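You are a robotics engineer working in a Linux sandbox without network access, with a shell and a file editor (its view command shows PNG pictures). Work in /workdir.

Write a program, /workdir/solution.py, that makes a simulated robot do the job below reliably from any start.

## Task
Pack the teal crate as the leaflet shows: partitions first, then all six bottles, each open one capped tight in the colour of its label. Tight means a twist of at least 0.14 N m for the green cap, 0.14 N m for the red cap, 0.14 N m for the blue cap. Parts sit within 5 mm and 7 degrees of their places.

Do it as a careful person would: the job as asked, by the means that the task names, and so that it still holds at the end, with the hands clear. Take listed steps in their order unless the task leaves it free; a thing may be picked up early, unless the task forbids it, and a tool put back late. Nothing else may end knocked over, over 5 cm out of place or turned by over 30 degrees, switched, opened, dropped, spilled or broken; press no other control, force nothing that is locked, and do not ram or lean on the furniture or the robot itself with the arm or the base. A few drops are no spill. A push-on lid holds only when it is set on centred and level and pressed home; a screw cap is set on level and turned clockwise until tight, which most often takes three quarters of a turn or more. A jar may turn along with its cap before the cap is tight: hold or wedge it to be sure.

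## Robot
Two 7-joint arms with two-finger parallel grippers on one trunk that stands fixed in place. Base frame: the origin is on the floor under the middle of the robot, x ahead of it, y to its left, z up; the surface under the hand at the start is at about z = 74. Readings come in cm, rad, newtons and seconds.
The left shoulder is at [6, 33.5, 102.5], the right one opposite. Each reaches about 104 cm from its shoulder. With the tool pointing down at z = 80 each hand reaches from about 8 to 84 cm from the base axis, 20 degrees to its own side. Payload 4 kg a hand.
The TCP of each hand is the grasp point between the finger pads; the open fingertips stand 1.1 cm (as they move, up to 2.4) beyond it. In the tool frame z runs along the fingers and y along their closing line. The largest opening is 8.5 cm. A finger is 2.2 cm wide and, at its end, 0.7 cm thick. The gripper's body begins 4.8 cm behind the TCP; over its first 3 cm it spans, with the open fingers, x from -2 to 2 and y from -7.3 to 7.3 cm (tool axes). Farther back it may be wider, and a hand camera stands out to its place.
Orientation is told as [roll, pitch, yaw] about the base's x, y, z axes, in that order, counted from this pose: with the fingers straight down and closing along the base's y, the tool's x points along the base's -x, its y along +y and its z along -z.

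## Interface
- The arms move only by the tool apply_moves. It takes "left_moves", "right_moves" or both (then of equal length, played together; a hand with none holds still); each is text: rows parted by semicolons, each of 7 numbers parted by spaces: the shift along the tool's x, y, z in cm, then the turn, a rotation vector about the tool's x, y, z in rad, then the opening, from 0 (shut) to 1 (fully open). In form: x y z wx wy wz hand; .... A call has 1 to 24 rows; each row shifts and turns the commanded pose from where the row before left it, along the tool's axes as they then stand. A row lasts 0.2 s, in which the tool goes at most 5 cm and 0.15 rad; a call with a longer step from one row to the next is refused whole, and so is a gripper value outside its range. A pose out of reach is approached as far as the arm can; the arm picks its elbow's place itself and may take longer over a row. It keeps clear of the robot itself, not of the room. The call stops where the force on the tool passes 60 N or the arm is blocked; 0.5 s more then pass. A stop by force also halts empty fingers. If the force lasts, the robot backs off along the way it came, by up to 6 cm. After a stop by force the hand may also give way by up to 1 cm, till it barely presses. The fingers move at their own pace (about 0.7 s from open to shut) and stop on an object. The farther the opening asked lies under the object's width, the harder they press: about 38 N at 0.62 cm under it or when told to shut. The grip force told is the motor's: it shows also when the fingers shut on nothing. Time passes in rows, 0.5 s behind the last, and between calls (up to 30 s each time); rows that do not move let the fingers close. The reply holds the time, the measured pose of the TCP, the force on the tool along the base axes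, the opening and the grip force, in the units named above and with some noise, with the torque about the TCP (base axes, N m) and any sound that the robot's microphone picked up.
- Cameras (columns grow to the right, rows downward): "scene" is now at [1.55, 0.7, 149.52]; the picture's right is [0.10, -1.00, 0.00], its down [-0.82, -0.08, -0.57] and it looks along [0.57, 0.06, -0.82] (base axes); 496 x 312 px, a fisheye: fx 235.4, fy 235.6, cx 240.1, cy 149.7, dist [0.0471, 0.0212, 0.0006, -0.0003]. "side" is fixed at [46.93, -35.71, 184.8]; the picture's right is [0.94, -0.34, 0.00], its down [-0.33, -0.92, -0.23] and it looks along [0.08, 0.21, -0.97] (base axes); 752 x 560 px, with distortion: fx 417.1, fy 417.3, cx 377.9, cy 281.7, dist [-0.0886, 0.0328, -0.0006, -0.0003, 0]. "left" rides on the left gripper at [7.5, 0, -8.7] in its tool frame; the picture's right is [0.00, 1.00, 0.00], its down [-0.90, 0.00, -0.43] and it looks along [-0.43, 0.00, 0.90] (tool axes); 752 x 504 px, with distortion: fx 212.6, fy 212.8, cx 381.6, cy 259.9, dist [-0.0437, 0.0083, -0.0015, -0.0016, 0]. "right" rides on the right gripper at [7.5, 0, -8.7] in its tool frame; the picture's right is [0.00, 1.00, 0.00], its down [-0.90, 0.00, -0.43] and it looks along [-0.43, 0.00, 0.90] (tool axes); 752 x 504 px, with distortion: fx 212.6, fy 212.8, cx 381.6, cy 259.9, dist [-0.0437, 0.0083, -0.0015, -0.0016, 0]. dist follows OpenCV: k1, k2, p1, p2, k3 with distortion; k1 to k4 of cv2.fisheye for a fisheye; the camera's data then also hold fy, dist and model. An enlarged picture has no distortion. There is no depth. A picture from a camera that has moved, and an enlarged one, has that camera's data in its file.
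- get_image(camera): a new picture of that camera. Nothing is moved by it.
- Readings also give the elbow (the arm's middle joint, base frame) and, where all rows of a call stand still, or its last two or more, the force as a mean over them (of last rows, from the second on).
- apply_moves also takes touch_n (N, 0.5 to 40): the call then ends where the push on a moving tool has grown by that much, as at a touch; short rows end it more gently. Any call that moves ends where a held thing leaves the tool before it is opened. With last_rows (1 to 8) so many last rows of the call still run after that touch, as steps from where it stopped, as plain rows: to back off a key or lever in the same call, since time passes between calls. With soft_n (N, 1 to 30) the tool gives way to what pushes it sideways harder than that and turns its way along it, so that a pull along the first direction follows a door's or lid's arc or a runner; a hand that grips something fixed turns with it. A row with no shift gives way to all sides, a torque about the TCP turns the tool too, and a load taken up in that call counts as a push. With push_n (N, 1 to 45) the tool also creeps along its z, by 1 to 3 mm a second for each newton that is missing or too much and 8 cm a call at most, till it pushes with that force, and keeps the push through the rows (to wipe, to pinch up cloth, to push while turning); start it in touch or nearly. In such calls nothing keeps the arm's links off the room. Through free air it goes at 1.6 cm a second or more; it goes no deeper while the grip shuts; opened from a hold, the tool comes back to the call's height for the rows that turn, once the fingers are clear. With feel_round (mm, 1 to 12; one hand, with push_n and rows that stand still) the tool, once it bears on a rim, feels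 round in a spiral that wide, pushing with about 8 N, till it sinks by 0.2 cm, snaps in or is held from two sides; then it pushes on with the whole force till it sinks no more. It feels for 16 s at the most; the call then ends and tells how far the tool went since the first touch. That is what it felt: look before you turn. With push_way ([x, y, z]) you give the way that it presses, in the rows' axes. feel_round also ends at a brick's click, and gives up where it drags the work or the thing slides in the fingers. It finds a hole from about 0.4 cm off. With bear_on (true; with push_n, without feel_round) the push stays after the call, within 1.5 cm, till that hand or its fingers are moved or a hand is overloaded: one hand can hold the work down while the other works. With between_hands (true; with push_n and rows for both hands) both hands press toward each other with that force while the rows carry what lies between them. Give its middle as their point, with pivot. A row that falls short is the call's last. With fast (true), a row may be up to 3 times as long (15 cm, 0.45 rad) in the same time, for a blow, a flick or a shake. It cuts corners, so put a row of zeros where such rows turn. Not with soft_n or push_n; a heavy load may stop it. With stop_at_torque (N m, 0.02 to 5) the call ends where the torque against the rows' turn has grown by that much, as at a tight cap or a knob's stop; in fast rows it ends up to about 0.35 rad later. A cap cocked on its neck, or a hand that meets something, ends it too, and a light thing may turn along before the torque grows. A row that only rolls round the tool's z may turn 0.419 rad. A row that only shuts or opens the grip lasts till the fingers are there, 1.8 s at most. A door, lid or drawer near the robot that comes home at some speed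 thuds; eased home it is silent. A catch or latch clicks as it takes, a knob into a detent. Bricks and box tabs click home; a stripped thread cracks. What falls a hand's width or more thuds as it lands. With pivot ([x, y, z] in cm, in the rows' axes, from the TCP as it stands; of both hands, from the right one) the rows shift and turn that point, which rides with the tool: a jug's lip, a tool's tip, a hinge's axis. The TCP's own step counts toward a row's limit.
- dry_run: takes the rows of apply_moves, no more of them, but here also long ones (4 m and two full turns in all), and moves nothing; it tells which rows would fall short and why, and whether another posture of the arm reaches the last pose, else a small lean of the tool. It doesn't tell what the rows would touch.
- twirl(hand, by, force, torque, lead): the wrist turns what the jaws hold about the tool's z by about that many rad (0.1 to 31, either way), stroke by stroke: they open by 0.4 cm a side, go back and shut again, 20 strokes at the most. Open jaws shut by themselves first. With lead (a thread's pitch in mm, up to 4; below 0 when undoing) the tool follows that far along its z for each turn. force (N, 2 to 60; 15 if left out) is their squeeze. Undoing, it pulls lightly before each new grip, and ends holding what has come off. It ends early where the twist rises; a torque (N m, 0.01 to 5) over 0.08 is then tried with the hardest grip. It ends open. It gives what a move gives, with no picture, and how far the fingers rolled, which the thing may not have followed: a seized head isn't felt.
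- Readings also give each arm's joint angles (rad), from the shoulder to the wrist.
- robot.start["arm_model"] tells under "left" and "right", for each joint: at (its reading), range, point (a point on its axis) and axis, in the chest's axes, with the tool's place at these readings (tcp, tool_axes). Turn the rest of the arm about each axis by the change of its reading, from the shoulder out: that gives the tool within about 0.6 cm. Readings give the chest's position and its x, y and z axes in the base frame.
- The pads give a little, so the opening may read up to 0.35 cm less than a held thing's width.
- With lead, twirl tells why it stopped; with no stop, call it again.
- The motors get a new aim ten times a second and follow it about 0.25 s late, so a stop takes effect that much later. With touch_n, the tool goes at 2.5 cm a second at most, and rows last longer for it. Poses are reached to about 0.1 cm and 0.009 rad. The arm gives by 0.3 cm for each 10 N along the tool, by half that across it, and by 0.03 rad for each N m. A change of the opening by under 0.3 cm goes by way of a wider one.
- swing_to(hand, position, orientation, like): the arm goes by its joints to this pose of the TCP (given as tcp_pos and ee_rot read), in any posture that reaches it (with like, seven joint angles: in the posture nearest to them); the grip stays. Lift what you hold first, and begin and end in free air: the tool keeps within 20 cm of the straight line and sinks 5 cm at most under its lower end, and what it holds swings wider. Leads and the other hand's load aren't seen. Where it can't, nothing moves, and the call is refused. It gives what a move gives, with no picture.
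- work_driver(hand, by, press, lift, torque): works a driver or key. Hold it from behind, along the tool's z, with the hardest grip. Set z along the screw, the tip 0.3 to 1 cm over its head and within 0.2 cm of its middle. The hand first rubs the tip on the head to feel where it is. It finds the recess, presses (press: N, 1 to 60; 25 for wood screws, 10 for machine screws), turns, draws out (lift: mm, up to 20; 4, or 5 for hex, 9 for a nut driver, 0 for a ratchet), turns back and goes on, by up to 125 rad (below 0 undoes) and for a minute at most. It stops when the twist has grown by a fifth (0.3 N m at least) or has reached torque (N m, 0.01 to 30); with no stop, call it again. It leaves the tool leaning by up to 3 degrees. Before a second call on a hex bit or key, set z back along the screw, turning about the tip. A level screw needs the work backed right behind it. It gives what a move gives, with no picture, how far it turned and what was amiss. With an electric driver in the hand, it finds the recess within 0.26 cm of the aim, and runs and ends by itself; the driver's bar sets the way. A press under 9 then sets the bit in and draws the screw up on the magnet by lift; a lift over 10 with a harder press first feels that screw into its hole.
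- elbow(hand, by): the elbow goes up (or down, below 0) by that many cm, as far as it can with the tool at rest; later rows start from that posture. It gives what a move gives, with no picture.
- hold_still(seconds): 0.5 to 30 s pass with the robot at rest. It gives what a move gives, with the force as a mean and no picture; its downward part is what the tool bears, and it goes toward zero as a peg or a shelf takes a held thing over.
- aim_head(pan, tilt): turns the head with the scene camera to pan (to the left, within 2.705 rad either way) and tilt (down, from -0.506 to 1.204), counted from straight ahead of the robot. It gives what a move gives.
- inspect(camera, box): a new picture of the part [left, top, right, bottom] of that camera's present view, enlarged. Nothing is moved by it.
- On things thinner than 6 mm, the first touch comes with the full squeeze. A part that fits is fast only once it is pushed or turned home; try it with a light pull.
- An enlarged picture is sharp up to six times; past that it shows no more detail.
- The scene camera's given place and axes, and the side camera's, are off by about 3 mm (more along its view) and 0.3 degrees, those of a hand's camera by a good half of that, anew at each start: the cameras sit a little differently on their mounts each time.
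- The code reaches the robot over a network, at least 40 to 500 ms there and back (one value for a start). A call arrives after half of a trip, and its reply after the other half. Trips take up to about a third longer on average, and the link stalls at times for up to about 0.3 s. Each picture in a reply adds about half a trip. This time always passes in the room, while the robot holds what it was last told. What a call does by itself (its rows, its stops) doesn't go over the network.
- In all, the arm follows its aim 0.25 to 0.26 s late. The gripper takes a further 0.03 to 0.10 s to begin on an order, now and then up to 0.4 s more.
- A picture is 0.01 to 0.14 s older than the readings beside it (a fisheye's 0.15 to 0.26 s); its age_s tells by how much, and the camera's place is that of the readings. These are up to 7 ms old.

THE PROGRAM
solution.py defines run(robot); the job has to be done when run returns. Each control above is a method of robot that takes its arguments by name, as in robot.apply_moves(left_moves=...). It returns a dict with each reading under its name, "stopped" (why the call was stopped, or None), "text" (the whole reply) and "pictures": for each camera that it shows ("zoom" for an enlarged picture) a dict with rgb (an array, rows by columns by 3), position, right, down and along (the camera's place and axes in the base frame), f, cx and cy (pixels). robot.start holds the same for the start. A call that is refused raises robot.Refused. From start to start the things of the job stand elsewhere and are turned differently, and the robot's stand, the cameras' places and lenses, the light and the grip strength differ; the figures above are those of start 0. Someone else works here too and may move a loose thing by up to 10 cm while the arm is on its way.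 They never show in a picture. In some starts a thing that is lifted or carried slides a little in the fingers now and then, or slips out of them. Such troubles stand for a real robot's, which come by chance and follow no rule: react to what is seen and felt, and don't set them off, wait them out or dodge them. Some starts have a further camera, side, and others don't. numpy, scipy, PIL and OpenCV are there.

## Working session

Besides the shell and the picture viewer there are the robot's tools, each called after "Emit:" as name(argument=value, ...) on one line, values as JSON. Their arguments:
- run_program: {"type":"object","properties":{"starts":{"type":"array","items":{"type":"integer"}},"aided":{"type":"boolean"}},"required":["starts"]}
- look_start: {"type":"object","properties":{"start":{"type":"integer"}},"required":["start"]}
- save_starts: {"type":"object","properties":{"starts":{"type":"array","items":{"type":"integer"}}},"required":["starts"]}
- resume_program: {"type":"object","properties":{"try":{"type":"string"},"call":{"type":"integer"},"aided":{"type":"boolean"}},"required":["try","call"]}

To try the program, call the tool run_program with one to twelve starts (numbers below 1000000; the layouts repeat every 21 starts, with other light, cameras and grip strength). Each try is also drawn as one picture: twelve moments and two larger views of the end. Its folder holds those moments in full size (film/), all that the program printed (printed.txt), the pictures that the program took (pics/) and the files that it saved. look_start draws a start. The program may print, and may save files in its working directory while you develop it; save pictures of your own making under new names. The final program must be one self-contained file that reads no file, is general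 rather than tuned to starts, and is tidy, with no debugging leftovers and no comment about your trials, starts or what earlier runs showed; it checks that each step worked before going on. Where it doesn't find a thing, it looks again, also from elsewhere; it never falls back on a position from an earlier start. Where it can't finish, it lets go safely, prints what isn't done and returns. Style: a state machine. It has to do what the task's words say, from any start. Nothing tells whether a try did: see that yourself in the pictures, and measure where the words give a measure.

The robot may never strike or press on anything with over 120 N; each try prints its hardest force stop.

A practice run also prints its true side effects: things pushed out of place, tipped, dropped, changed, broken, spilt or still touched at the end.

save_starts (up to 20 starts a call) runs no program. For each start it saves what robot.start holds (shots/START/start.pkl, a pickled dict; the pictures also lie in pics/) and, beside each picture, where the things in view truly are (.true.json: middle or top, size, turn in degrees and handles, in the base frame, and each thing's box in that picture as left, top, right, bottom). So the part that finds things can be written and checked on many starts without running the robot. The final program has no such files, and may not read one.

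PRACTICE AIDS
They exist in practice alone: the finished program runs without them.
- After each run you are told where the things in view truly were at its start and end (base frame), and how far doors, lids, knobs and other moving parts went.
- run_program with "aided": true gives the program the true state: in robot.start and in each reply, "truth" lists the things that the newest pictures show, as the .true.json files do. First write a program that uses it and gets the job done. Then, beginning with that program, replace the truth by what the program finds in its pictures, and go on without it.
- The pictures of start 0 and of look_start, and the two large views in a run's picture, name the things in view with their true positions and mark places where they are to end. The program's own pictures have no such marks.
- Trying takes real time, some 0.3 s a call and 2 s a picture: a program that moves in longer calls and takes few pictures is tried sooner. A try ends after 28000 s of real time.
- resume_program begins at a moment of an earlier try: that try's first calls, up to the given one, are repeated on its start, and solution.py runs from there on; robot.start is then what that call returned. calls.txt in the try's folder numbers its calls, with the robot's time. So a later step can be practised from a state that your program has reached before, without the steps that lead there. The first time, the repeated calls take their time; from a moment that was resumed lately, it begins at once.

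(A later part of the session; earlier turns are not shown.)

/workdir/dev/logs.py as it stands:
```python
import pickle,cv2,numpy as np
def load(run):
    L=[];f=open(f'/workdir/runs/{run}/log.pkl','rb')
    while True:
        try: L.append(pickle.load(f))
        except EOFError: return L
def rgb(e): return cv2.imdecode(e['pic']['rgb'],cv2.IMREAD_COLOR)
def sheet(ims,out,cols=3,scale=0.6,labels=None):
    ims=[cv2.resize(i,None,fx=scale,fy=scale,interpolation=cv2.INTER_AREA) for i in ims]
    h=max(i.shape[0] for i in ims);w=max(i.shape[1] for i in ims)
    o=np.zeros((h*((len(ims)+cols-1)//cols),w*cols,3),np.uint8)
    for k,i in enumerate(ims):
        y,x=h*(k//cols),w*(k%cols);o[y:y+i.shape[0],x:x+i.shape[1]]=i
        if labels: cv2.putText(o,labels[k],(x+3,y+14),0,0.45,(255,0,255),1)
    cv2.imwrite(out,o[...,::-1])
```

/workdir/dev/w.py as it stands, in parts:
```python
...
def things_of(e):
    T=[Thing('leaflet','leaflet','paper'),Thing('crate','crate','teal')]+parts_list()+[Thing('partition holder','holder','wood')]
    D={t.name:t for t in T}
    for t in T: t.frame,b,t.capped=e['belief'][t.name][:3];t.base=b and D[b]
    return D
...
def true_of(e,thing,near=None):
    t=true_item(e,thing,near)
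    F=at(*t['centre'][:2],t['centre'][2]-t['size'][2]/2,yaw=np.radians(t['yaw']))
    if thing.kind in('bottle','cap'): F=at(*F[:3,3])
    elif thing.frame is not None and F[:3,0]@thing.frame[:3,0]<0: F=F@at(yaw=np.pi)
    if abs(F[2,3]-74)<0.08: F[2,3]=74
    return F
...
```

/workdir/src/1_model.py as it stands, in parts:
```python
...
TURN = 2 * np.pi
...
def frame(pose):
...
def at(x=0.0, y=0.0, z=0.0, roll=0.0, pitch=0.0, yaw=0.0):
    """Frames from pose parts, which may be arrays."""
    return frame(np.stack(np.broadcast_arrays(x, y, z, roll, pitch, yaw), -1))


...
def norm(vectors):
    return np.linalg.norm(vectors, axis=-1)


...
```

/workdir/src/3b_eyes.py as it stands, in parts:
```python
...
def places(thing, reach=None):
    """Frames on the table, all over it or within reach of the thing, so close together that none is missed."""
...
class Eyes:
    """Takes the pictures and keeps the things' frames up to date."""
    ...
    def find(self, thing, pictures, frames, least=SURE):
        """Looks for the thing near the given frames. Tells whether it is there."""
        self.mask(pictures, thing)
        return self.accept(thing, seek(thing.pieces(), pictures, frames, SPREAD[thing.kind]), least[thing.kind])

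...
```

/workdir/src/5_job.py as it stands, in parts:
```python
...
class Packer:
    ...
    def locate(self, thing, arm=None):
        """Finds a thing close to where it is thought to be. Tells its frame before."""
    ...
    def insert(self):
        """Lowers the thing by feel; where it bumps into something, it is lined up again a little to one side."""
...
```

```bash
cd /workdir && sed -n 300,600p src/5_job.py
```

```text
            arm.go(lifted(hover, 2), hover, pace=2)
        low = arm.near_aim(pose_of(self.seat() @ np.linalg.inv(seat) @ goal @ arm.hold))
        self.route = np.array([self.route[0], lifted(low, entry_height(thing) + 0.6), low])
        return self.insert

    def insert(self):
        """Lowers the thing by feel; where it bumps into something, it is lined up again a little to one side."""
        arm, thing = self.arm, self.thing
        offset = at(yaw=self.route[2, 5])[:3, :2] @ FEELERS[self.bumps] * (0.25 if thing.kind == "bottle" else 0.17)
        _, entry, low = self.route + (*offset, 0, 0, 0)
        arm.go(arm.eased(lifted(entry, max(arm.aim[2] - entry[2], 0)), reach=72.7), pace=1.0)
        if not arm.move(entry, pace=0.4, touch_n=4):
            arm.settle(entry)
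            if thing.kind == "cap":
                arm.move(lifted(low, -0.2), pace=0.12, touch_n=2.5)
            elif not arm.move(lifted(entry, -1.8), pace=0.1, touch_n=2.5 + self.bumps / 2):
                arm.move(lifted(low, 0.6), lifted(low, -0.6), pace=(0.4, 0.12), touch_n=4 + self.bumps)
            if arm.holding and arm.pose[2] - low[2] < (0.75 if thing.kind == "cap" else 1.4):
                return self.screw if thing.kind == "cap" else self.release
        self.bumps += 1
        arm.go(lifted(arm.aim, entry[2] + 0.7 - arm.aim[2]), pace=0.8)
        if self.bumps == len(FEELERS):
            raise Trouble("it does not go into its place")
        return self.line_up

    def screw(self):
        """Turns the cap down its thread under a light push, stroke by stroke, until the bottle turns along."""
        arm, cap = self.arm, self.thing
        axis, start, turned, angle = cap.position, arm.pose, 0.0, 0.0
        first, last = (free_turn(arm, axis, way, skins(self.things, cap, cap.bottle)) for way in (1, -1))
        arm.load, cap.base, cap.bottle.capped = None, self.crate, True
        while True:
            stroke = min(angle - last, 2.1 * TURN - turned)
            arc = about_axis(arm.aim, axis, steps(0, -stroke))
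            stopped = arm.move(*arc, spin=0.14, push_n=8, push_way=arm.downwards)
            if stopped or abs(arm.width - cap.width) > 0.35:
                raise Trouble(f"it does not turn down: {stopped}")
            turned += stroke
            if turned > 2.05 * TURN:
                return self.release
            arm.grip(cap.width + SLACK)
            arm.aim = arm.pose
            sunk = min(start[2] - arm.aim[2], 0.3)
            arm.go(*about_axis(lifted(start, -sunk), axis, steps(angle - stroke, first)), spin=0.14)
            arm.grip(0)
            angle = first

    def release(self):
        """Lets go, goes up and looks whether the thing is in its place."""
        arm, thing = self.arm, self.thing
        self.withdraw(arm)
        self.eyes.locate(arm, self.crate)
        thing.frame = at(*thing.position[:2], self.seat()[2, 3]) if thing.round else self.seat()
        thing.base = self.crate
        if not self.eyes.locate(arm, thing):
            raise Trouble("it does not show in its place")
        return self.choose_part

    # States that tighten a cap

    def hold_bottle(self):
        """One hand takes the bottle by its shoulder, so that it cannot turn along with its cap."""
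        cap = self.thing
        plan = self.plan = plan_tightening(self.arms, cap, cap.bottle.position, -self.crate.frame[:3, 1],
                                           skins(self.things, cap, cap.bottle))
        if plan is None:
            raise Trouble("the hands cannot both reach it")
        arm, before = plan.holder, cap.bottle.frame
        self.arm = arm
        self.park(plan.turner)
        self.travel(arm, plan.holder_route[0], plan.holder_joints)
        if self.eyes.refresh(arm):
            return self.hold_bottle
        self.locate(cap)
        plan.holder_route = shifted(plan.holder_route, before, cap.bottle.frame)
        plan.turner_route = shifted(plan.turner_route, before, cap.bottle.frame)
        arm.go(plan.holder_route[1], pace=1.5, spin=0.08, opening=SHOULDER_WIDTH + 1.0)
        arm.settle(plan.holder_route[1])
        if arm.move(plan.holder_route[2], pace=0.3, touch_n=4):
            raise Trouble("the holding hand met something")
        arm.settle(plan.holder_route[2])
        arm.grip(0)
        if abs(arm.width - SHOULDER_WIDTH) > 0.5:
            raise Trouble(f"the holding hand shut to {arm.width} cm")
        return self.take_cap

    def take_cap(self):
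        """The other hand comes down round the cap."""
        cap, plan = self.thing, self.plan
        arm, before = plan.turner, cap.bottle.frame
        self.arm = arm
        self.travel(arm, plan.turner_route[0], plan.turner_joints)
        self.locate(cap)
        self.route = shifted(plan.turner_route, before, cap.bottle.frame)
        arm.go(self.route[1], opening=cap.width + 1.0)
        arm.settle(self.route[1])
        if arm.move(self.route[2], pace=0.3, touch_n=4):
            raise Trouble("the turning hand met something")
        return self.tighten

    def tighten(self):
        """Turns the cap in small steps, with a grip light enough to slip before the thread strips."""
        arm, cap, low, twists = self.arm, self.thing, self.route[2], [0.0]
        for stroke in range(8):
            arm.settle(low)
            arm.wait()
            rest = arm.reading("torque")[2]
            arm.grip(cap.width - 0.5 - 0.1 * stroke)
            for pose in about_axis(low, cap.bottle.position, -np.arange(0.1, self.plan.stroke, 0.1)):
                arm.go(pose)
                arm.wait()
                twists.append(arm.reading("torque")[2] - rest)
                if np.mean(sorted(twists)[-2:]) > SNUG:
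                    cap.tight = True
                    return self.let_go
            arm.grip(cap.width + SLACK)
            arm.go(*about_axis(low, cap.bottle.position, steps(arm.aim[5] - low[5], 0)), spin=0.14)
        raise Trouble("it does not get tight")

    def let_go(self):
        """Takes the turning hand away, then the holding one."""
        plan = self.plan
        self.withdraw(plan.turner)
        self.eyes.locate(plan.turner, self.crate)
        self.locate(self.thing)
        self.park(plan.turner)
        plan.holder.grip(SHOULDER_WIDTH + 1.0)
        plan.holder.go(plan.holder_route[1], plan.holder_route[0], pace=(0.8, 1.5), spin=0.08)
        return self.choose_part

    # States that get a fallen part upright

    def find_fallen(self):
        """Searches the table for the thing lying any way round, and makes sure of it from close by."""
        thing = self.thing
        everywhere = grid(*(np.arange(*span, 1.3) for span in (*WORKSPACE, (TABLE + 0.4, CLEAR))))
        around = grid(*[np.linspace(-1, 1, 17)] * 3) * (4 if thing.kind == "cap" else 9)
        for pictures in self.views():
            if thing.kind == "bottle" and self.eyes.find(thing, pictures, places(thing)):
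                return self.choose_part
            if self.eyes.find_tumbled(thing, pictures, everywhere):
                points = thing.middle[:3, 3] + around
                if self.eyes.find_tumbled(thing, self.close_ups(thing, points), points):
                    return self.choose_part
            thing.lose()
        raise Trouble("it is nowhere to be seen")

    def shove(self):
        """Pushes or drags a partition or cap that the fingers cannot get round into the open."""
        thing = self.thing
        loose = thing.kind != "bottle" and not thing.base and not thing.is_over(self.crate)
        plan = loose and plan_shove(self.arms, thing, self.things)
        if not plan:
            raise Trouble("no hand can take it")
        arm = self.arm = plan.arm
        self.park(self.other(arm))
        self.travel(arm, plan.route[0], plan.joints)
        _, near, low, end = arm.near_aim(plan.route)
        arm.go(near, opening=0)
        arm.move(lifted(low, -0.8 * plan.on_top), pace=0.25, touch_n=3)
        feel = {"push_n": 4, "push_way": arm.downwards} if plan.on_top else {"touch_n": 6}
        arm.move(arm.aim + end - low, pace=0.4, **feel)
        self.withdraw(arm)
        thing.lose()
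        thing.failures += 1
        return self.find_fallen

    def lift_fallen(self):
        """Lifts the thing high enough to be turned over."""
        arm, low = self.arm, self.plan.route[2]
        arm.go(lifted(low, 2), arm.aloft(low, 10), pace=(0.6, 1.5))
        arm.move(arm.overhead(arm.aim))
        if not arm.holding:
            raise Trouble("it slipped out of the fingers")
        return self.hand_over if self.rescue.giving else self.land

    def hand_over(self):
        """One hand holds the thing out in mid-air, and the other takes it by a better hold."""
        thing, giving, taking = self.thing, self.rescue.giving, self.rescue.taking
        arm = taking.arm
        arm.grip(taking.opening)
        giving.arm.swing(giving.route[0], giving.joints)
        arm.swing(taking.route[0], taking.joints)
        try:
            giving.arm.go(giving.arm.near_aim(giving.route[1]), pace=1.5)
            self.locate(thing, arm)
            near, there = arm.near_aim(pose_of(thing.frame @ taking.hold @ at(z=np.array([5, 0]))))
            arm.go(near, pace=1.0)
            if arm.move(there, pace=0.35, touch_n=4):
                raise Trouble("the second hand met something")
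            arm.settle(there)
            arm.take(thing, self.rescue.landing)
        except Trouble:
            self.back_off(taking)
            raise
        self.arm = arm
        self.back_off(giving)
        return self.land

    def land(self):
        """Turns the thing upright. A partition is then carried on; anything else is stood on the table first."""
        arm, thing = self.arm, self.thing
        arm.grasp, self.first_sight = self.rescue.landing, arm.hold
        if thing.kind == "plate":
            arm.swing(arm.overhead(arm.grasp.route[0]), arm.grasp.joints)
            return self.carry
        self.put_down(arm)
        self.withdraw(arm)
        thing.lose()
        thing.failures += 1
        return self.find_fallen

    # States that check and mend

    def inspect_work(self):
        """Looks from above whether every bottle and cap is in its place."""
        self.thing = self.crate
        self.look_down_on(self.crate)
        self.locate(self.crate)
        for self.thing in self.parts:
            if self.thing.round:
                self.locate(self.thing)
        return None

    def free_hands(self):
        for arm in sorted(self.arms, key=lambda arm: abs(arm.pose[4])):
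            if arm.holding:
                self.put_down(arm)
            self.withdraw(arm)

    def recover(self):
        """Frees both hands after a step has failed, and looks where the things are now."""
        thing = self.thing
        self.free_hands()
        if thing is self.crate and not any(part.packed for part in self.parts):
            return self.survey
        in_crate = thing is not self.crate and thing.frame is not None and thing.is_over(self.crate)
        for other in self.search([self.crate]):
            if other.round:
                other.lose()
        if in_crate:
            return self.look_in_crate
        if thing is not self.crate:
            thing.lose()
        return self.choose_part

    def look_in_crate(self):
        """Looks whether the present thing is in its place after all."""
        thing = self.thing
        arm = self.look_down_on(self.crate, 0.8 + 0.7 * (thing.failures % 3))
        self.locate(self.crate)
        thing.frame, thing.base = self.seat(), self.crate
        if not self.eyes.locate(arm, thing):
            thing.lose()
        if thing.bottle:
            thing.bottle.capped = thing.packed
        return self.choose_part

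    def finish(self):
        """Leaves the hands empty and clear of the things, and tells what is not done."""
        try:
            self.free_hands()
            for arm in self.arms:
                self.park(arm)
        except Exception as trouble:
            print(f"The hands could not be parked: {trouble}")
        undone = [f"the {part.name} is not {'tight' if part.packed else 'in its place'}"
                  for part in self.parts if not part.packed or part.kind == "cap" and not part.tight]
        print("Not done: " + "; ".join(undone) if undone else "The crate is packed and the caps are tight.")


def run(robot):
    Packer(robot).run()
```

```bash
cd /workdir && cp -r src src_v8 && cat dev/b_survey.py dev/b_close.py dev/two.sh dev/w.py
```

```text
import sys;sys.path.insert(0,'/workdir/dev')
from w import *
E=pickle.load(open('/workdir/tmp/survey.pkl','rb'))
class O(Eyes):
    def __init__(s,T): s.things=list(T.values())
    def accept(s,thing,seen,least): s.seen=seen;return Eyes.accept(s,thing,seen,least)
for run,L in E[int(sys.argv[1])::2]:
    T=things_of(L[0]);o=O(T);P=[picture(e) for e in L];row=[]
    for th in T.values():
        if th.round: th.frame=None
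    for th in T.values():
        if not th.round: continue
        F=true_of(L[-1],th,np.zeros(3));fr=places(th)
        o.find(th,P,fr[norm(fr[:,:3,3]-F[:3,3])>5],collections.defaultdict(lambda:9));wrong=o.seen.score if norm(o.seen.frame[:3,3]-F[:3,3])>1 else 0
        o.find(th,P,fr);err=norm(o.seen.frame[:3,3]-F[:3,3])
        row.append(f"{th.name[:3]} {100*o.seen.score:2.0f}/{100*wrong:2.0f}{'!' if err>0.5 else ' '}")
    print(run[-9:],' '.join(row),flush=True)
import sys;sys.path.insert(0,'/workdir/dev')
from w import *
E=pickle.load(open('/workdir/tmp/close.pkl','rb'))
part=int(sys.argv[1]);step=int(sys.argv[2])
rng=np.random.default_rng(1)
class O(Eyes):
    def __init__(s,T,p): s.things=list(T.values());s.p=p
    def picture(s,*a): return s.p
    def accept(s,thing,seen,least): s.seen=seen;return Eyes.accept(s,thing,seen,least)
class A: name='left'
R=[]
for k,e in list(enumerate(E))[part::step]:
    T=things_of(e);th=T[e['name']]
    if th.frame is None: continue
    try: F=true_of(e,th)
    except ValueError: continue
    if norm(F[:3,3]-th.position)>1.2 or true_item(e,th)['tilt']>3: continue
    p=picture(e);o=O(T,p);F0=th.frame
    for d in ((0,1.0,2.0,4.0,6.5) if th.base is None else (0,0.7)):
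        a=rng.uniform(0,TURN);th.frame=at(d*np.cos(a),d*np.sin(a))@F0
        if th.bottle and th.packed: th.bottle.frame=at(*th.position[:2],th.bottle.position[2])
        ok=o.locate(A,th);err=norm((o.seen.frame[:3,3]-F[:3,3])[:2])
        R.append((k,e['run'],e['n'],e['tag'],th.name,th.packed,d,ok,err,o.seen.score,o.seen.colour,o.seen.fit.quality))
pickle.dump(R,open(f'/workdir/tmp/b_close{part}.pkl','wb'))
#!/bin/sh
# two.sh script args...: runs parts 0 and 1 side by side
s=$1; shift
OMP_NUM_THREADS=1 python $s "$@" 0 > /workdir/tmp/a.txt 2>&1 &
OMP_NUM_THREADS=1 python $s "$@" 1 > /workdir/tmp/b.txt 2>&1; wait
cat /workdir/tmp/a.txt /workdir/tmp/b.txt | sort -n
"""Offline access to the pictures logged by watch.py."""
import sys;sys.path.insert(0,'/workdir/dev');sys.path.insert(0,'/workdir')
import logs,time,copy,pickle,collections,glob,os
exec(''.join(open(f'/workdir/src/{f}.py').read() for f in('1_model','2_arm','3_sight','3b_eyes','4_plan','4b_rescue')))
np.set_printoptions(precision=2,suppress=True,linewidth=170)
TRUE_NAME={"crate":"refill crate","first short partition":"short partition","second short partition":"short partition"}
def things_of(e):
    T=[Thing('leaflet','leaflet','paper'),Thing('crate','crate','teal')]+parts_list()+[Thing('partition holder','holder','wood')]
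    D={t.name:t for t in T}
    for t in T: t.frame,b,t.capped=e['belief'][t.name][:3];t.base=b and D[b]
    return D
def true_item(e,thing,near=None):
    c=[t for t in e['seen'] if t['name']==TRUE_NAME.get(thing.name,thing.name)]
    near=thing.position if near is None else near
    return min(c,key=lambda t:norm(np.subtract(t['centre'],near)))
def true_of(e,thing,near=None):
    t=true_item(e,thing,near)
    F=at(*t['centre'][:2],t['centre'][2]-t['size'][2]/2,yaw=np.radians(t['yaw']))
    if thing.kind in('bottle','cap'): F=at(*F[:3,3])
    elif thing.frame is not None and F[:3,0]@thing.frame[:3,0]<0: F=F@at(yaw=np.pi)
    if abs(F[2,3]-74)<0.08: F[2,3]=74
    return F
def picture(e):
    d=dict(e['pic']);d['rgb']=logs.rgb(e)
    p=Picture(d,e['cam'],e['solids']);p.raw=d['rgb'];p.rgb/=e['table'];return p
def mask(pics,T,thing):
    o=Eyes.__new__(Eyes);o.things=list(T.values());o.mask(pics,thing)
def draw(p,pieces,F,col=(255,0,255),im=None,r=10):
    im=p.raw.copy() if im is None else im
    P,o,c=p.contour(pieces,F)
    for u in p.project(carried(F,P)): cv2.circle(im,(int(u[0]*16),int(u[1]*16)),r,col,-1,cv2.LINE_AA,4)
    return im
```

```bash
cd /workdir && cat dev/watch.py dev/drop_plates.py dev/b_shove.py dev/t6.py dev/resc.sh dev/show.sh dev/sub.py
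```

```text
# ---- dev only: logging
import pickle, time, traceback
np.set_printoptions(precision=2, suppress=True, linewidth=200)
TRUE_NAME = {"crate": "refill crate", "first short partition": "short partition", "second short partition": "short partition"}
DEV = dict(state="", seen=[], n=0, packer=None, calls=0, T0=time.time(), truth=[])
def say(*a):
    with open("log.txt", "a") as f: print(*a, file=f)
def note(truth):
    if not truth: return
    DEV["truth"] = truth
    names = {t["name"] for t in truth}
    keep = [t for t in DEV["seen"] if t["name"] not in names or (t["name"] == "short partition" and sum(u["name"] == "short partition" for u in truth) < 2 and all(norm(np.subtract(t["centre"], u["centre"])) > 3 for u in truth if u["name"] == t["name"]))]
    for t in truth:
        old = [u for u in DEV["seen"] if u["name"] == t["name"]]
        pk = DEV["packer"]
        if old and pk and TRUE_NAME.get(pk.thing.name, pk.thing.name) != t["name"] and min(norm(np.subtract(u["centre"], t["centre"])) for u in old) > 0.7:
            say("   TRUE MOVE", t["name"], [u["centre"] for u in old], "->", t["centre"], "tilt", t["tilt"], "yaw", t["yaw"])
    DEV["seen"] = keep + list(truth)
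def versus(thing, F):
    c = [t for t in DEV["seen"] if t["name"] == TRUE_NAME.get(thing.name, thing.name)]
    if not c or thing.kind == "leaflet": return ""
    mid = lambda t: carried(F, np.array([[0, 0, t["size"][2] / 2]]))[0]
    t = min(c, key=lambda t: norm(np.subtract(t["centre"], mid(t))))
    s = f"err {mid(t) - t['centre']}"
    if not thing.round: s += f" yaw {(np.degrees(pose_of(F)[5]) - t['yaw'] + 90) % 180 - 90:.1f}"
    return s + (f" TILT {t['tilt']}" if t["tilt"] else "") + ("" if any(t is u for u in DEV["truth"]) else " (old)")
class Spy:
    def __init__(self, robot): self._r = robot; self.start = robot.start; self.Refused = robot.Refused; note(robot.start.get("truth"))
    def __getattr__(self, k):
        f = getattr(self._r, k)
        def g(**a):
            try: r = f(**a)
            except self.Refused as e:
                arm = [x for x in DEV["packer"].arms if x.name == a.get("hand", x.name)][0]
                say("   refused", k, str(e)[:40], arm.joints, np.array(a.get("like", 0)), np.array(a.get("position", 0))); raise
            DEV["calls"] += 1
            if k in ("inspect", "get_image"): note(r.get("truth"))
            if r.get("stopped"): say("   stop:", DEV["calls"], str(r["stopped"])[:150])
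            snd = [l for l in r.get("text", "").splitlines() if "sound" in l.lower() or "thud" in l.lower() or "crack" in l.lower()]
            if snd: say("   sound:", snd)
            if k == "inspect": DEV["zoom"] = r["pictures"]["zoom"]
            return r
        return g
def patch(cls, name):
    def deco(g):
        f = getattr(cls, name); setattr(cls, name, lambda self, *a, **k: g(f, self, *a, **k))
    return deco
@patch(Eyes, "picture")
def _(f, self, camera, points):
    p = f(self, camera, points); d = dict(DEV["zoom"]); d["rgb"] = cv2.imencode(".png", d["rgb"])[1]; pk = DEV["packer"]
    pickle.dump(dict(pic=d, n=DEV["n"], arm=camera, cam=p.camera, table=self.table_colours.get(camera, 170.0), tag=DEV["state"], name=pk.thing.name, solids=self.robot_solids(camera),
                     hands={a.name: (a.pose, a.width, a.load and a.load.name, a.hold) for a in pk.arms}, seen=list(DEV["seen"]), truth=DEV["truth"], time=pk.arm.readings["time_s"],
                     belief={t.name: (t.frame, t.base and t.base.name, t.capped) for t in self.things}), open("log.pkl", "ab"))
    DEV["n"] += 1
    return p
@patch(Eyes, "accept")
def _(f, self, thing, seen, least):
    r = f(self, thing, seen, least)
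    say(f"   see#{DEV['n'] - 1} {thing.name}: {'ok' if r else 'NO'} {seen.score:.2f}={seen.colour:.2f}*{seen.fit.quality:.2f} n{seen.fit.points}", pose_of(seen.frame)[[0, 1, 2, 5]], f"t{np.degrees(lean_of(seen.frame)):.0f}", versus(thing, seen.frame))
    return r
@patch(Eyes, "calibrate_hand")
def _(f, self, arm, pictures, crate):
    f(self, arm, pictures, crate); c = pose_of(self.corrections[arm.name]); say("   cal", arm.name, c[:3], np.degrees(c[3:]), versus(crate, crate.frame))
@patch(Eyes, "calibrate_head")
def _(f, self, crate):
    f(self, crate); say("   cal head", self.head_shift)
@patch(Eyes, "locate_mouth")
def _(f, self, arm, bottle):
    b = bottle.frame; r = f(self, arm, bottle); say(f"   mouth#{DEV['n'] - 1} moved", bottle.position - b[:3, 3], versus(bottle, bottle.frame)); return r
@patch(Eyes, "in_hand")
def _(f, self, arm, *a):
    h = f(self, arm, *a); hand = frame(arm.pose); pk = DEV["packer"]
    d = pose_of(h @ np.linalg.inv(arm.grasp.hold))
    say(f"   inhand#{DEV['n'] - 1} vs plan {d[:3]} {np.degrees(d[4]):.1f} w {arm.width} plan:", versus(arm.load, hand @ np.linalg.inv(arm.grasp.hold)), "seen:", versus(arm.load, hand @ np.linalg.inv(h)))
    return h
@patch(Arm, "move")
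def _(f, self, *poses, **k):
    r = f(self, *poses, **k)
    if r or "push_n" in k or "touch_n" in k: say(f"   move {'stopped' if r else 'done'} off {(self.pose - poses[-1])}", "F", self.reading("ft_force"), "T", self.reading("torque"), "w", self.width)
    return r
@patch(Arm, "wait")
def _(f, self, *a):
    f(self, *a)
    if DEV["state"] == "tighten": say("   twist", self.reading("torque"), self.reading("ft_force"), self.width, self.reading("gripper_force"), round(self.pose[5], 2))
def watch(name):
    @patch(Packer, name)
    def _(f, self):
        DEV["state"], DEV["packer"] = name, self; t0 = time.process_time()
        say(f"{self.arm.readings['time_s']:7.1f} c{DEV['calls']} {name} [{self.thing.name}] real {time.time() - DEV['T0']:.0f}")
        try: return f(self)
        except Trouble as e:
            say("   TROUBLE", e)
            if DEV.get("quit"): self.thing.failures = 99
            raise
        except Exception: say(traceback.format_exc()); print(traceback.format_exc()); self.thing.failures = 99; raise
        finally: say(f"     .. {self.arm.name} {self.arm.aim} cpu {time.process_time() - t0:.1f}")
for _n in "survey calibrate choose_side choose_part find_partitions approach grasp lift carry line_up insert screw release hold_bottle take_cap tighten let_go inspect_work recover look_in_crate finish find_fallen lift_fallen hand_over land shove".split():
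    if hasattr(Packer, _n): watch(_n)
def run(robot):
    pickle.dump(dict(robot.start), open("start.pkl", "wb"))
    Packer(Spy(robot)).run()

# ---- dev only: lets go of things early on their way, within the whole job, to practise what follows
DROP = dict(rows=None, done=set(), rng=None)
_call = Arm.call
def _drop_call(self, control, **a):
    key = f"{self.name}_moves"
    if control == "apply_moves" and self.load and DROP["rows"] is not None and key in a and DEV["state"] in ("lift", "carry"):
        rows = [r.split() for r in a[key].split(";")]; k = DROP["rows"]
        if k < len(rows):
            DROP["rows"] = None; F = frame(self.pose)
            for r in np.array(rows[:k + 3], float):
                S = np.eye(4); S[:3, 3] = r[:3] * self.TO_TOOL; S[:3, :3] = Rotation.from_rotvec(r[3:6] * self.TO_TOOL).as_matrix(); F = F @ S
            spot = (F @ np.linalg.inv(self.hold))[:3, 3]
            if self.load.kind == "plate" or spot[2] < TABLE + 3.6:
                rows = rows[:k + 3] + [["0"] * 7 for _ in range(3)]
                for r in rows[k:]: r[6] = f"{(self.grasp.width + 1.2) / 8.5:.3f}"
                say("   DROP", self.load.name, "at", spot, DEV["state"]); DROP["done"].add(self.load.name)
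                _call(self, control, **{key: ";".join(" ".join(r) for r in rows[:24])}); _call(self, "hold_still", seconds=1.0)
                self.aim = self.pose; self.opening = self.width
                raise Trouble("dropped on purpose")
        else:
            DROP["rows"] -= len(rows)
    return _call(self, control, **a)
Arm.call = _drop_call
@patch(Packer, "lift")
def _(f, self):
    rng = DROP["rng"] = DROP["rng"] or np.random.default_rng(int(1000 * self.crate.position[0]))
    DROP["rows"] = None
    if self.thing.name not in DROP["done"] and rng.random() < 1.0:
        DROP["rows"] = int(rng.uniform(8, 21) if self.thing.kind == "plate" else rng.uniform(4, 14))
    return f(self)
@patch(Packer, "approach")
def _(f, self):
    DROP["rows"] = None
    r = f(self); x = self.rescue
    if x: say(f"   RESCUE {self.thing.middle[:3, 3]} tilt {np.degrees(lean_of(self.thing.frame)):.0f} cost {x.cost:.1f} pick {x.pick.arm.name} w{x.pick.width} lean {np.degrees(lean_of(frame(x.pick.route[2]))):.0f} at {x.pick.hold[:3, 3]} land {x.landing.arm.name} at {x.landing.hold[:3, 3]}", x.giving and (x.giving.route[1], x.taking.route[1]))
    return r
@patch(Arm, "take")
def _(f, self, thing, grasp):
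    try: f(self, thing, grasp)
    finally:
        if DEV["packer"].rescue: say("   take", self.name, "w", self.width, "for", grasp.width, "F", self.reading("ft_force"))
@patch(Packer, "choose_part")
def _(f, self):
    r = f(self)
    return None if all(p.packed for p in self.parts[:3]) else r
_plan_shove = plan_shove
def plan_shove(arms, thing, things):
    d = _plan_shove(arms, thing, things)
    say(f"   RESCUE-SHOVE {thing.middle[:3, 3]} tilt {np.degrees(lean_of(thing.frame)):.0f}", d and f"{d.arm.name} cost {d.cost:.1f} top {d.on_top} by {(d.route[3] - d.route[2])[:2]}")
    return d
import sys;sys.path.insert(0,'/workdir/dev')
from w import *
cases=[('026_start170',40),('026_start170',47),('026_start170',82),('026_start176',71),('026_start176',103),('026_start176',124),('026_start172',70),('026_start170',54)]
part=int(sys.argv[-1])
for run,i in cases[part::2]:
    L=logs.load(run);e=L[i];name=e['name']
    while e['belief'][name][0] is None or e['belief'][name][1]: i-=1;e=L[i]
    T=things_of(e);th=T[name];th.failures=1;th.rest()
    st=pickle.load(open(f"/workdir/runs/{run}/start.pkl",'rb'));arms=[Arm(None,h,dict(st)) for h in('left','right')]
    things=list(T.values())
    for step in range(4):
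        t0=time.process_time();r=plan_rescue(arms,th,T['crate'].frame@th.seat,things);t1=time.process_time()
        s=f"{run[9:]}{i:03d}.{step} {th.middle[:3,3]} tilt {np.degrees(lean_of(th.frame)):.0f} yaw {np.degrees(pose_of(th.frame)[5]):.0f} rescue {r and round(r.cost,1)}"
        if r: print(s);break
        d=plan_shove(arms,th,things)
        s+=f" cpu {time.process_time()-t1:.1f} n{len(list(free_shifts(th,things)))}"
        if d: s+=f" {d.arm.name} cost {d.cost:.1f} top {d.on_top} {d.route[2]} by {(d.route[3]-d.route[2])[:2]}"
        print(s,flush=True)
        if not d: break
        v=(d.route[3]-d.route[2])[:2];v=v*(1-1.5*(not d.on_top)/norm(v))
        th.frame=at(*th.middle[:2,3]+v,74.15,roll=np.pi/2,yaw=pose_of(th.frame)[5])@at(z=-3);th.failures+=1
import sys;sys.path.insert(0,'/workdir/dev')
from w import *
ims=[]
for run,ix in (('027_start189',[135,136]),('027_start189',[153,154]),('027_start189',[171,172]),('027_start189',[137,138,139,140]),('027_start192',[31,32]),('027_start192',[52,53]),('027_start192',[72,73]),('027_start192',[33,34,35,36]),('027_start168',[31,32])):
    L=logs.load(run);e=L[ix[-1]];T=things_of(e);th=T[e['name']];th.base=None;th.frame=None
    u=max([t for t in e['seen'] if t['name']==TRUE_NAME.get(th.name,th.name)],key=lambda t:t['centre'][2])
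    P=[picture(L[i]) for i in ix];mask(P,T,th)
    S=[sight(th.pieces(),P,F,0.1*np.array([1,1,1,.25,.25,.25]),F@at(z=3)) for sg in (1,-1) for F in [at(*u['centre'],yaw=np.radians(u['yaw']))@at(roll=sg*np.radians(u['tilt']))@at(z=-3)]]
    s=max(S,key=lambda s:s.score)
    hp=T['partition holder'].position+(0,0,4)
    b=seek_tumbled(th,P,hp+grid(*[np.linspace(-1,1,17)]*3)*9)
    print(run,ix,u['centre'],u['tilt'],f"true {s.score:.2f}={s.colour:.2f}*{s.fit.quality:.2f} n{s.fit.points} | seek {b.score:.2f}={b.colour:.2f}*{b.fit.quality:.2f} n{b.fit.points} err {norm((b.frame@at(z=3))[:3,3]-u['centre']):.1f}",flush=True)
    p=P[-1] if len(ix)==2 else P[1];im=draw(p,th.pieces(),s.frame,r=24);im=draw(p,th.pieces(),b.frame,(0,255,255),im,r=14);im[p.unclear]//=2;ims.append(cv2.resize(im,(500,335)))
logs.sheet(ims,'tmp/a.png',3,1.0,['']*len(ims))
#!/bin/sh
for d in "$@"; do echo "=== $d"; grep -E "TROUBLE|RESCUE|take |TRUE MOVE|DROP|stop:.*left the|sound|Error| (land|hand_over|release|finish|shove) " $d/log.txt | cut -c1-200 | sed 's/(array.*//; s/  */ /g; s/ F \[.*//; s/ real .*//; s/; the commanded.*//' | uniq; done
#!/bin/sh
# show.sh run from to : the log between two robot times, short
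awk -v a=$2 -v b=$3 '/^ *[0-9]+\.[0-9] c[0-9]+ /{on=($1>=a && $1<=b)} on' /workdir/runs/$1/log.txt | grep -v '^     \.\.' | grep -v choose_part | sed -e 's/the force on the tool changed by.*/touch/' -e 's/; the commanded pose.*//' -e 's/  */ /g' | cut -c1-170
def sub(path, *pairs):
    path='/workdir/'+path;s=open(path).read()
    for a,b in zip(pairs[::2],pairs[1::2]):
        assert s.count(a)==1,(path,a,s.count(a))
        s=s.replace(a,b)
    open(path,'w').write(s)
```

```bash
cd /workdir && sh dev/show.sh 027_start190 0 200 | head -80; cat dev/logs.py
```

```text
 0.0 c2 survey [crate] real 5
 see#3 leaflet: ok 0.28=0.76*0.36 n293 [82.1 0.37 74. -1.48] t0 
 see#3 crate: ok 0.37=0.73*0.51 n325 [56.81 4.14 74. -3.01] t0 err [1.11 0.64 0. ] yaw -0.4
 see#3 ketchup bottle: ok 0.20=0.69*0.29 n311 [48.62 45.69 74. 0. ] t0 err [ 0.92 1.19 -0.05]
 see#3 fish sauce bottle: ok 0.22=0.56*0.39 n320 [48.81 31.69 74. 0. ] t0 err [ 0.91 0.99 -0.05]
 see#3 chilli sauce bottle: ok 0.21=0.55*0.38 n475 [60.1 48.59 74. 0. ] t0 err [-0.2 -0.11 -0.05]
 see#3 vinegar bottle: NO 0.13=0.47*0.28 n437 [57. -8.21 74. 0. ] t0 err [0.2 0.49 0. ]
 see#3 soy sauce bottle: ok 0.27=0.64*0.42 n338 [ 54.31 -25.59 74. 0. ] t0 err [-0.29 -0.19 0. ]
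 see#3 cooking oil bottle: ok 0.28=0.68*0.42 n301 [ 48.98 -15.34 74. 0. ] t0 err [-0.32 -0.14 0. ]
 see#3 green cap: ok 0.27=0.56*0.48 n156 [67.93 -7.36 74. 0. ] t0 err [1.23 0.64 0. ]
 see#3 red cap: ok 0.35=0.64*0.55 n208 [ 75.67 -11.63 74. 0. ] t0 err [1.27 0.67 0. ]
 see#3 blue cap: ok 0.38=0.68*0.56 n156 [ 72.69 -29.29 74. 0. ] t0 err [-0.31 -0.09 0. ]
 see#3 partition holder: ok 0.29=0.87*0.34 n143 [65.2 28.13 74. -1.35] t0 err [-0.1 0.03 0. ] yaw 0.8 (old)
 26.1 c8 calibrate [crate] real 58
 see#4 crate: ok 0.22=0.79*0.27 n213 [56.96 3.63 74. -3.01] t0 err [1.26 0.13 0. ] yaw -0.5
 TROUBLE its pictures from the left hand do not agree
 62.8 c21 recover [crate] real 107
 65.0 c23 survey [crate] real 109
 see#12 leaflet: ok 0.29=0.83*0.35 n291 [82.91 0.68 74. -1.51] t0 
 see#12 crate: ok 0.39=0.75*0.52 n314 [56.81 4.13 74. -3.01] t0 err [1.11 0.63 0. ] yaw -0.5
 see#12 ketchup bottle: ok 0.20=0.69*0.29 n311 [48.62 45.7 74. 0. ] t0 err [ 0.92 1.2 -0.05]
 see#12 fish sauce bottle: ok 0.22=0.57*0.39 n321 [48.8 31.68 74. 0. ] t0 err [ 0.9 0.98 -0.05]
 see#12 chilli sauce bottle: ok 0.21=0.56*0.38 n476 [60.11 48.6 74. 0. ] t0 err [-0.19 -0.1 -0.05]
 see#12 vinegar bottle: ok 0.14=0.48*0.30 n399 [57.06 -8.19 74. 0. ] t0 err [0.26 0.51 0. ]
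 see#12 soy sauce bottle: ok 0.27=0.66*0.41 n314 [ 54.29 -25.56 74. 0. ] t0 err [-0.31 -0.16 0. ]
 see#12 cooking oil bottle: ok 0.29=0.69*0.42 n301 [ 48.97 -15.34 74. 0. ] t0 err [-0.33 -0.14 0. ]
 see#12 green cap: ok 0.40=0.79*0.50 n87 [66.13 -8.43 74. 0. ] t0 err [-0.57 -0.43 0. ]
 see#12 red cap: ok 0.36=0.65*0.55 n208 [ 75.67 -11.63 74. 0. ] t0 err [1.27 0.67 0. ]
 see#12 blue cap: ok 0.37=0.69*0.54 n156 [ 72.7 -29.26 74. 0. ] t0 err [-0.3 -0.06 0. ]
 see#12 partition holder: ok 0.25=0.85*0.29 n144 [65.76 28.57 74. -1.26] t0 err [0.46 0.47 0. ] yaw 6.1 (old)
 76.1 c28 calibrate [crate] real 140
 see#13 crate: ok 0.22=0.79*0.27 n214 [56.96 3.61 74. -3.01] t0 err [1.26 0.11 0. ] yaw -0.5
 TROUBLE its pictures from the left hand do not agree
 111.9 c41 recover [crate] real 186
 114.0 c43 survey [crate] real 188
 see#21 leaflet: ok 0.28=0.82*0.34 n293 [82.89 0.65 74. -1.5 ] t0 
 see#21 crate: ok 0.42=0.77*0.54 n299 [56.79 4.14 74. -3.01] t0 err [1.09 0.64 0. ] yaw -0.2
 see#21 ketchup bottle: ok 0.20=0.69*0.30 n311 [48.63 45.7 74. 0. ] t0 err [ 0.93 1.2 -0.05]
 see#21 fish sauce bottle: ok 0.22=0.56*0.39 n320 [48.81 31.68 74. 0. ] t0 err [ 0.91 0.98 -0.05]
 see#21 chilli sauce bottle: ok 0.21=0.56*0.38 n476 [60.1 48.56 74. 0. ] t0 err [-0.2 -0.14 -0.05]
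 see#21 vinegar bottle: ok 0.15=0.50*0.30 n376 [56.82 -8.44 74. 0. ] t0 err [0.02 0.26 0. ]
 see#21 soy sauce bottle: ok 0.27=0.64*0.42 n313 [ 54.28 -25.57 74. 0. ] t0 err [-0.32 -0.17 0. ]
 see#21 cooking oil bottle: ok 0.28=0.68*0.42 n298 [ 48.96 -15.36 74. 0. ] t0 err [-0.34 -0.16 0. ]
 see#21 green cap: ok 0.36=0.77*0.47 n94 [66.09 -8.48 74. 0. ] t0 err [-0.61 -0.48 0. ]
 see#21 red cap: ok 0.35=0.65*0.54 n208 [ 75.68 -11.63 74. 0. ] t0 err [1.28 0.67 0. ]
 see#21 blue cap: ok 0.38=0.68*0.56 n156 [ 72.68 -29.27 74. 0. ] t0 err [-0.32 -0.07 0. ]
 see#21 partition holder: ok 0.29=0.86*0.34 n143 [65.21 28.11 74. -1.35] t0 err [-0.09 0.01 0. ] yaw 0.5 (old)
 125.1 c48 calibrate [crate] real 217
 see#22 crate: ok 0.48=0.93*0.52 n225 [55.66 3.47 74. -3.01] t0 err [-0.04 -0.03 0. ] yaw -0.4
 cal left [ 0.04 0.03 -0.13] [ 0.09 0.07 -0.02] err [0.02 0.03 0. ] yaw -0.4
 see#27 crate: ok 0.49=0.89*0.55 n215 [55.4 3.38 74. -3.01] t0 err [-0.3 -0.12 0. ] yaw -0.3
 cal right [ 0. 0.13 -0.03] [-0.05 -0.38 -0.2 ] err [-0.02 0.03 0. ] yaw -0.3
 cal head [-0.95 -0.65 0. ]
import pickle,cv2,numpy as np
def load(run):
    L=[];f=open(f'/workdir/runs/{run}/log.pkl','rb')
    while True:
        try: L.append(pickle.load(f))
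        except EOFError: return L
def rgb(e): return cv2.imdecode(e['pic']['rgb'],cv2.IMREAD_COLOR)
def sheet(ims,out,cols=3,scale=0.6,labels=None):
    ims=[cv2.resize(i,None,fx=scale,fy=scale,interpolation=cv2.INTER_AREA) for i in ims]
    h=max(i.shape[0] for i in ims);w=max(i.shape[1] for i in ims)
    o=np.zeros((h*((len(ims)+cols-1)//cols),w*cols,3),np.uint8)
    for k,i in enumerate(ims):
        y,x=h*(k//cols),w*(k%cols);o[y:y+i.shape[0],x:x+i.shape[1]]=i
        if labels: cv2.putText(o,labels[k],(x+3,y+14),0,0.45,(255,0,255),1)
    cv2.imwrite(out,o[...,::-1])
```

```bash
cd /workdir && cat > dev/b_crate.py <<'EOF'
import sys;sys.path.insert(0,'/workdir/dev')
from w import *
part=int(sys.argv[-1])
if not os.path.exists('/workdir/tmp/crate.pkl'):
    E=[]
    for d in sorted(glob.glob('/workdir/runs/02[367]_*'))+sorted(glob.glob('/workdir/runs/021_*')):
        run=os.path.basename(d)
        if not os.path.exists(d+'/log.pkl'): continue
        L=logs.load(run);seen=set()
        for e in L:
            k=(e['tag'],e['arm'])
            if e['tag'] in('calibrate',) and e['arm']!='scene' and k not in seen: seen.add(k);e['run']=run;e['what']='crate';E.append(e)
            if e['tag']=='find_partitions' and k not in seen: seen.add(k);e['run']=run;e['what']='partition holder';E.append(e)
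    pickle.dump(E,open('/workdir/tmp/crate.pkl','wb'));print(len(E));sys.exit()
E=pickle.load(open('/workdir/tmp/crate.pkl','rb'))
rng=np.random.default_rng(1)
class O(Eyes):
    def __init__(s,T,p): s.things=list(T.values());s.p=p
    def picture(s,*a): return s.p
    def accept(s,thing,seen,least): s.seen=seen;return Eyes.accept(s,thing,seen,least)
class A: name='left'
R=[];t0=time.process_time()
for k,e in list(enumerate(E))[part::2]:
    T=things_of(e);th=T[e['what']]
    if th.frame is None: continue
    F=true_of(e,th);p=picture(e);o=O(T,p);F0=th.frame
    if norm(F[:3,3]-F0[:3,3])>2.5: continue
    for d in (None,0.7,1.4,2.2):
        a=rng.uniform(0,TURN);th.frame=F0 if d is None else at(d*np.cos(a),d*np.sin(a))@F@at(yaw=rng.normal()*0.03)
        ok=o.locate(A,th) if th.kind=='crate' else o.find(th,[p],places(th,6))
        err=norm((o.seen.frame[:3,3]-F[:3,3])[:2]);R.append(err)
        if err>0.6 or not ok: print(k,e['run'],e['n'],th.name,d,ok,f"err {err:.2f} {o.seen.score:.2f}={o.seen.colour:.2f}*{o.seen.fit.quality:.2f}",flush=True)
print(999,len(R),np.median(R),time.process_time()-t0)
EOF
python dev/b_crate.py 0; time sh dev/two.sh dev/b_crate.py
```

```text
125
76 027_start190 4 crate None True err 1.26 0.22=0.79*0.27
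999 248 0.1157342804699138 37.966102383
999 252 0.11985297630724295 38.100194282000004
real	0m39.594s
user	1m16.004s
sys	0m1.668s
```

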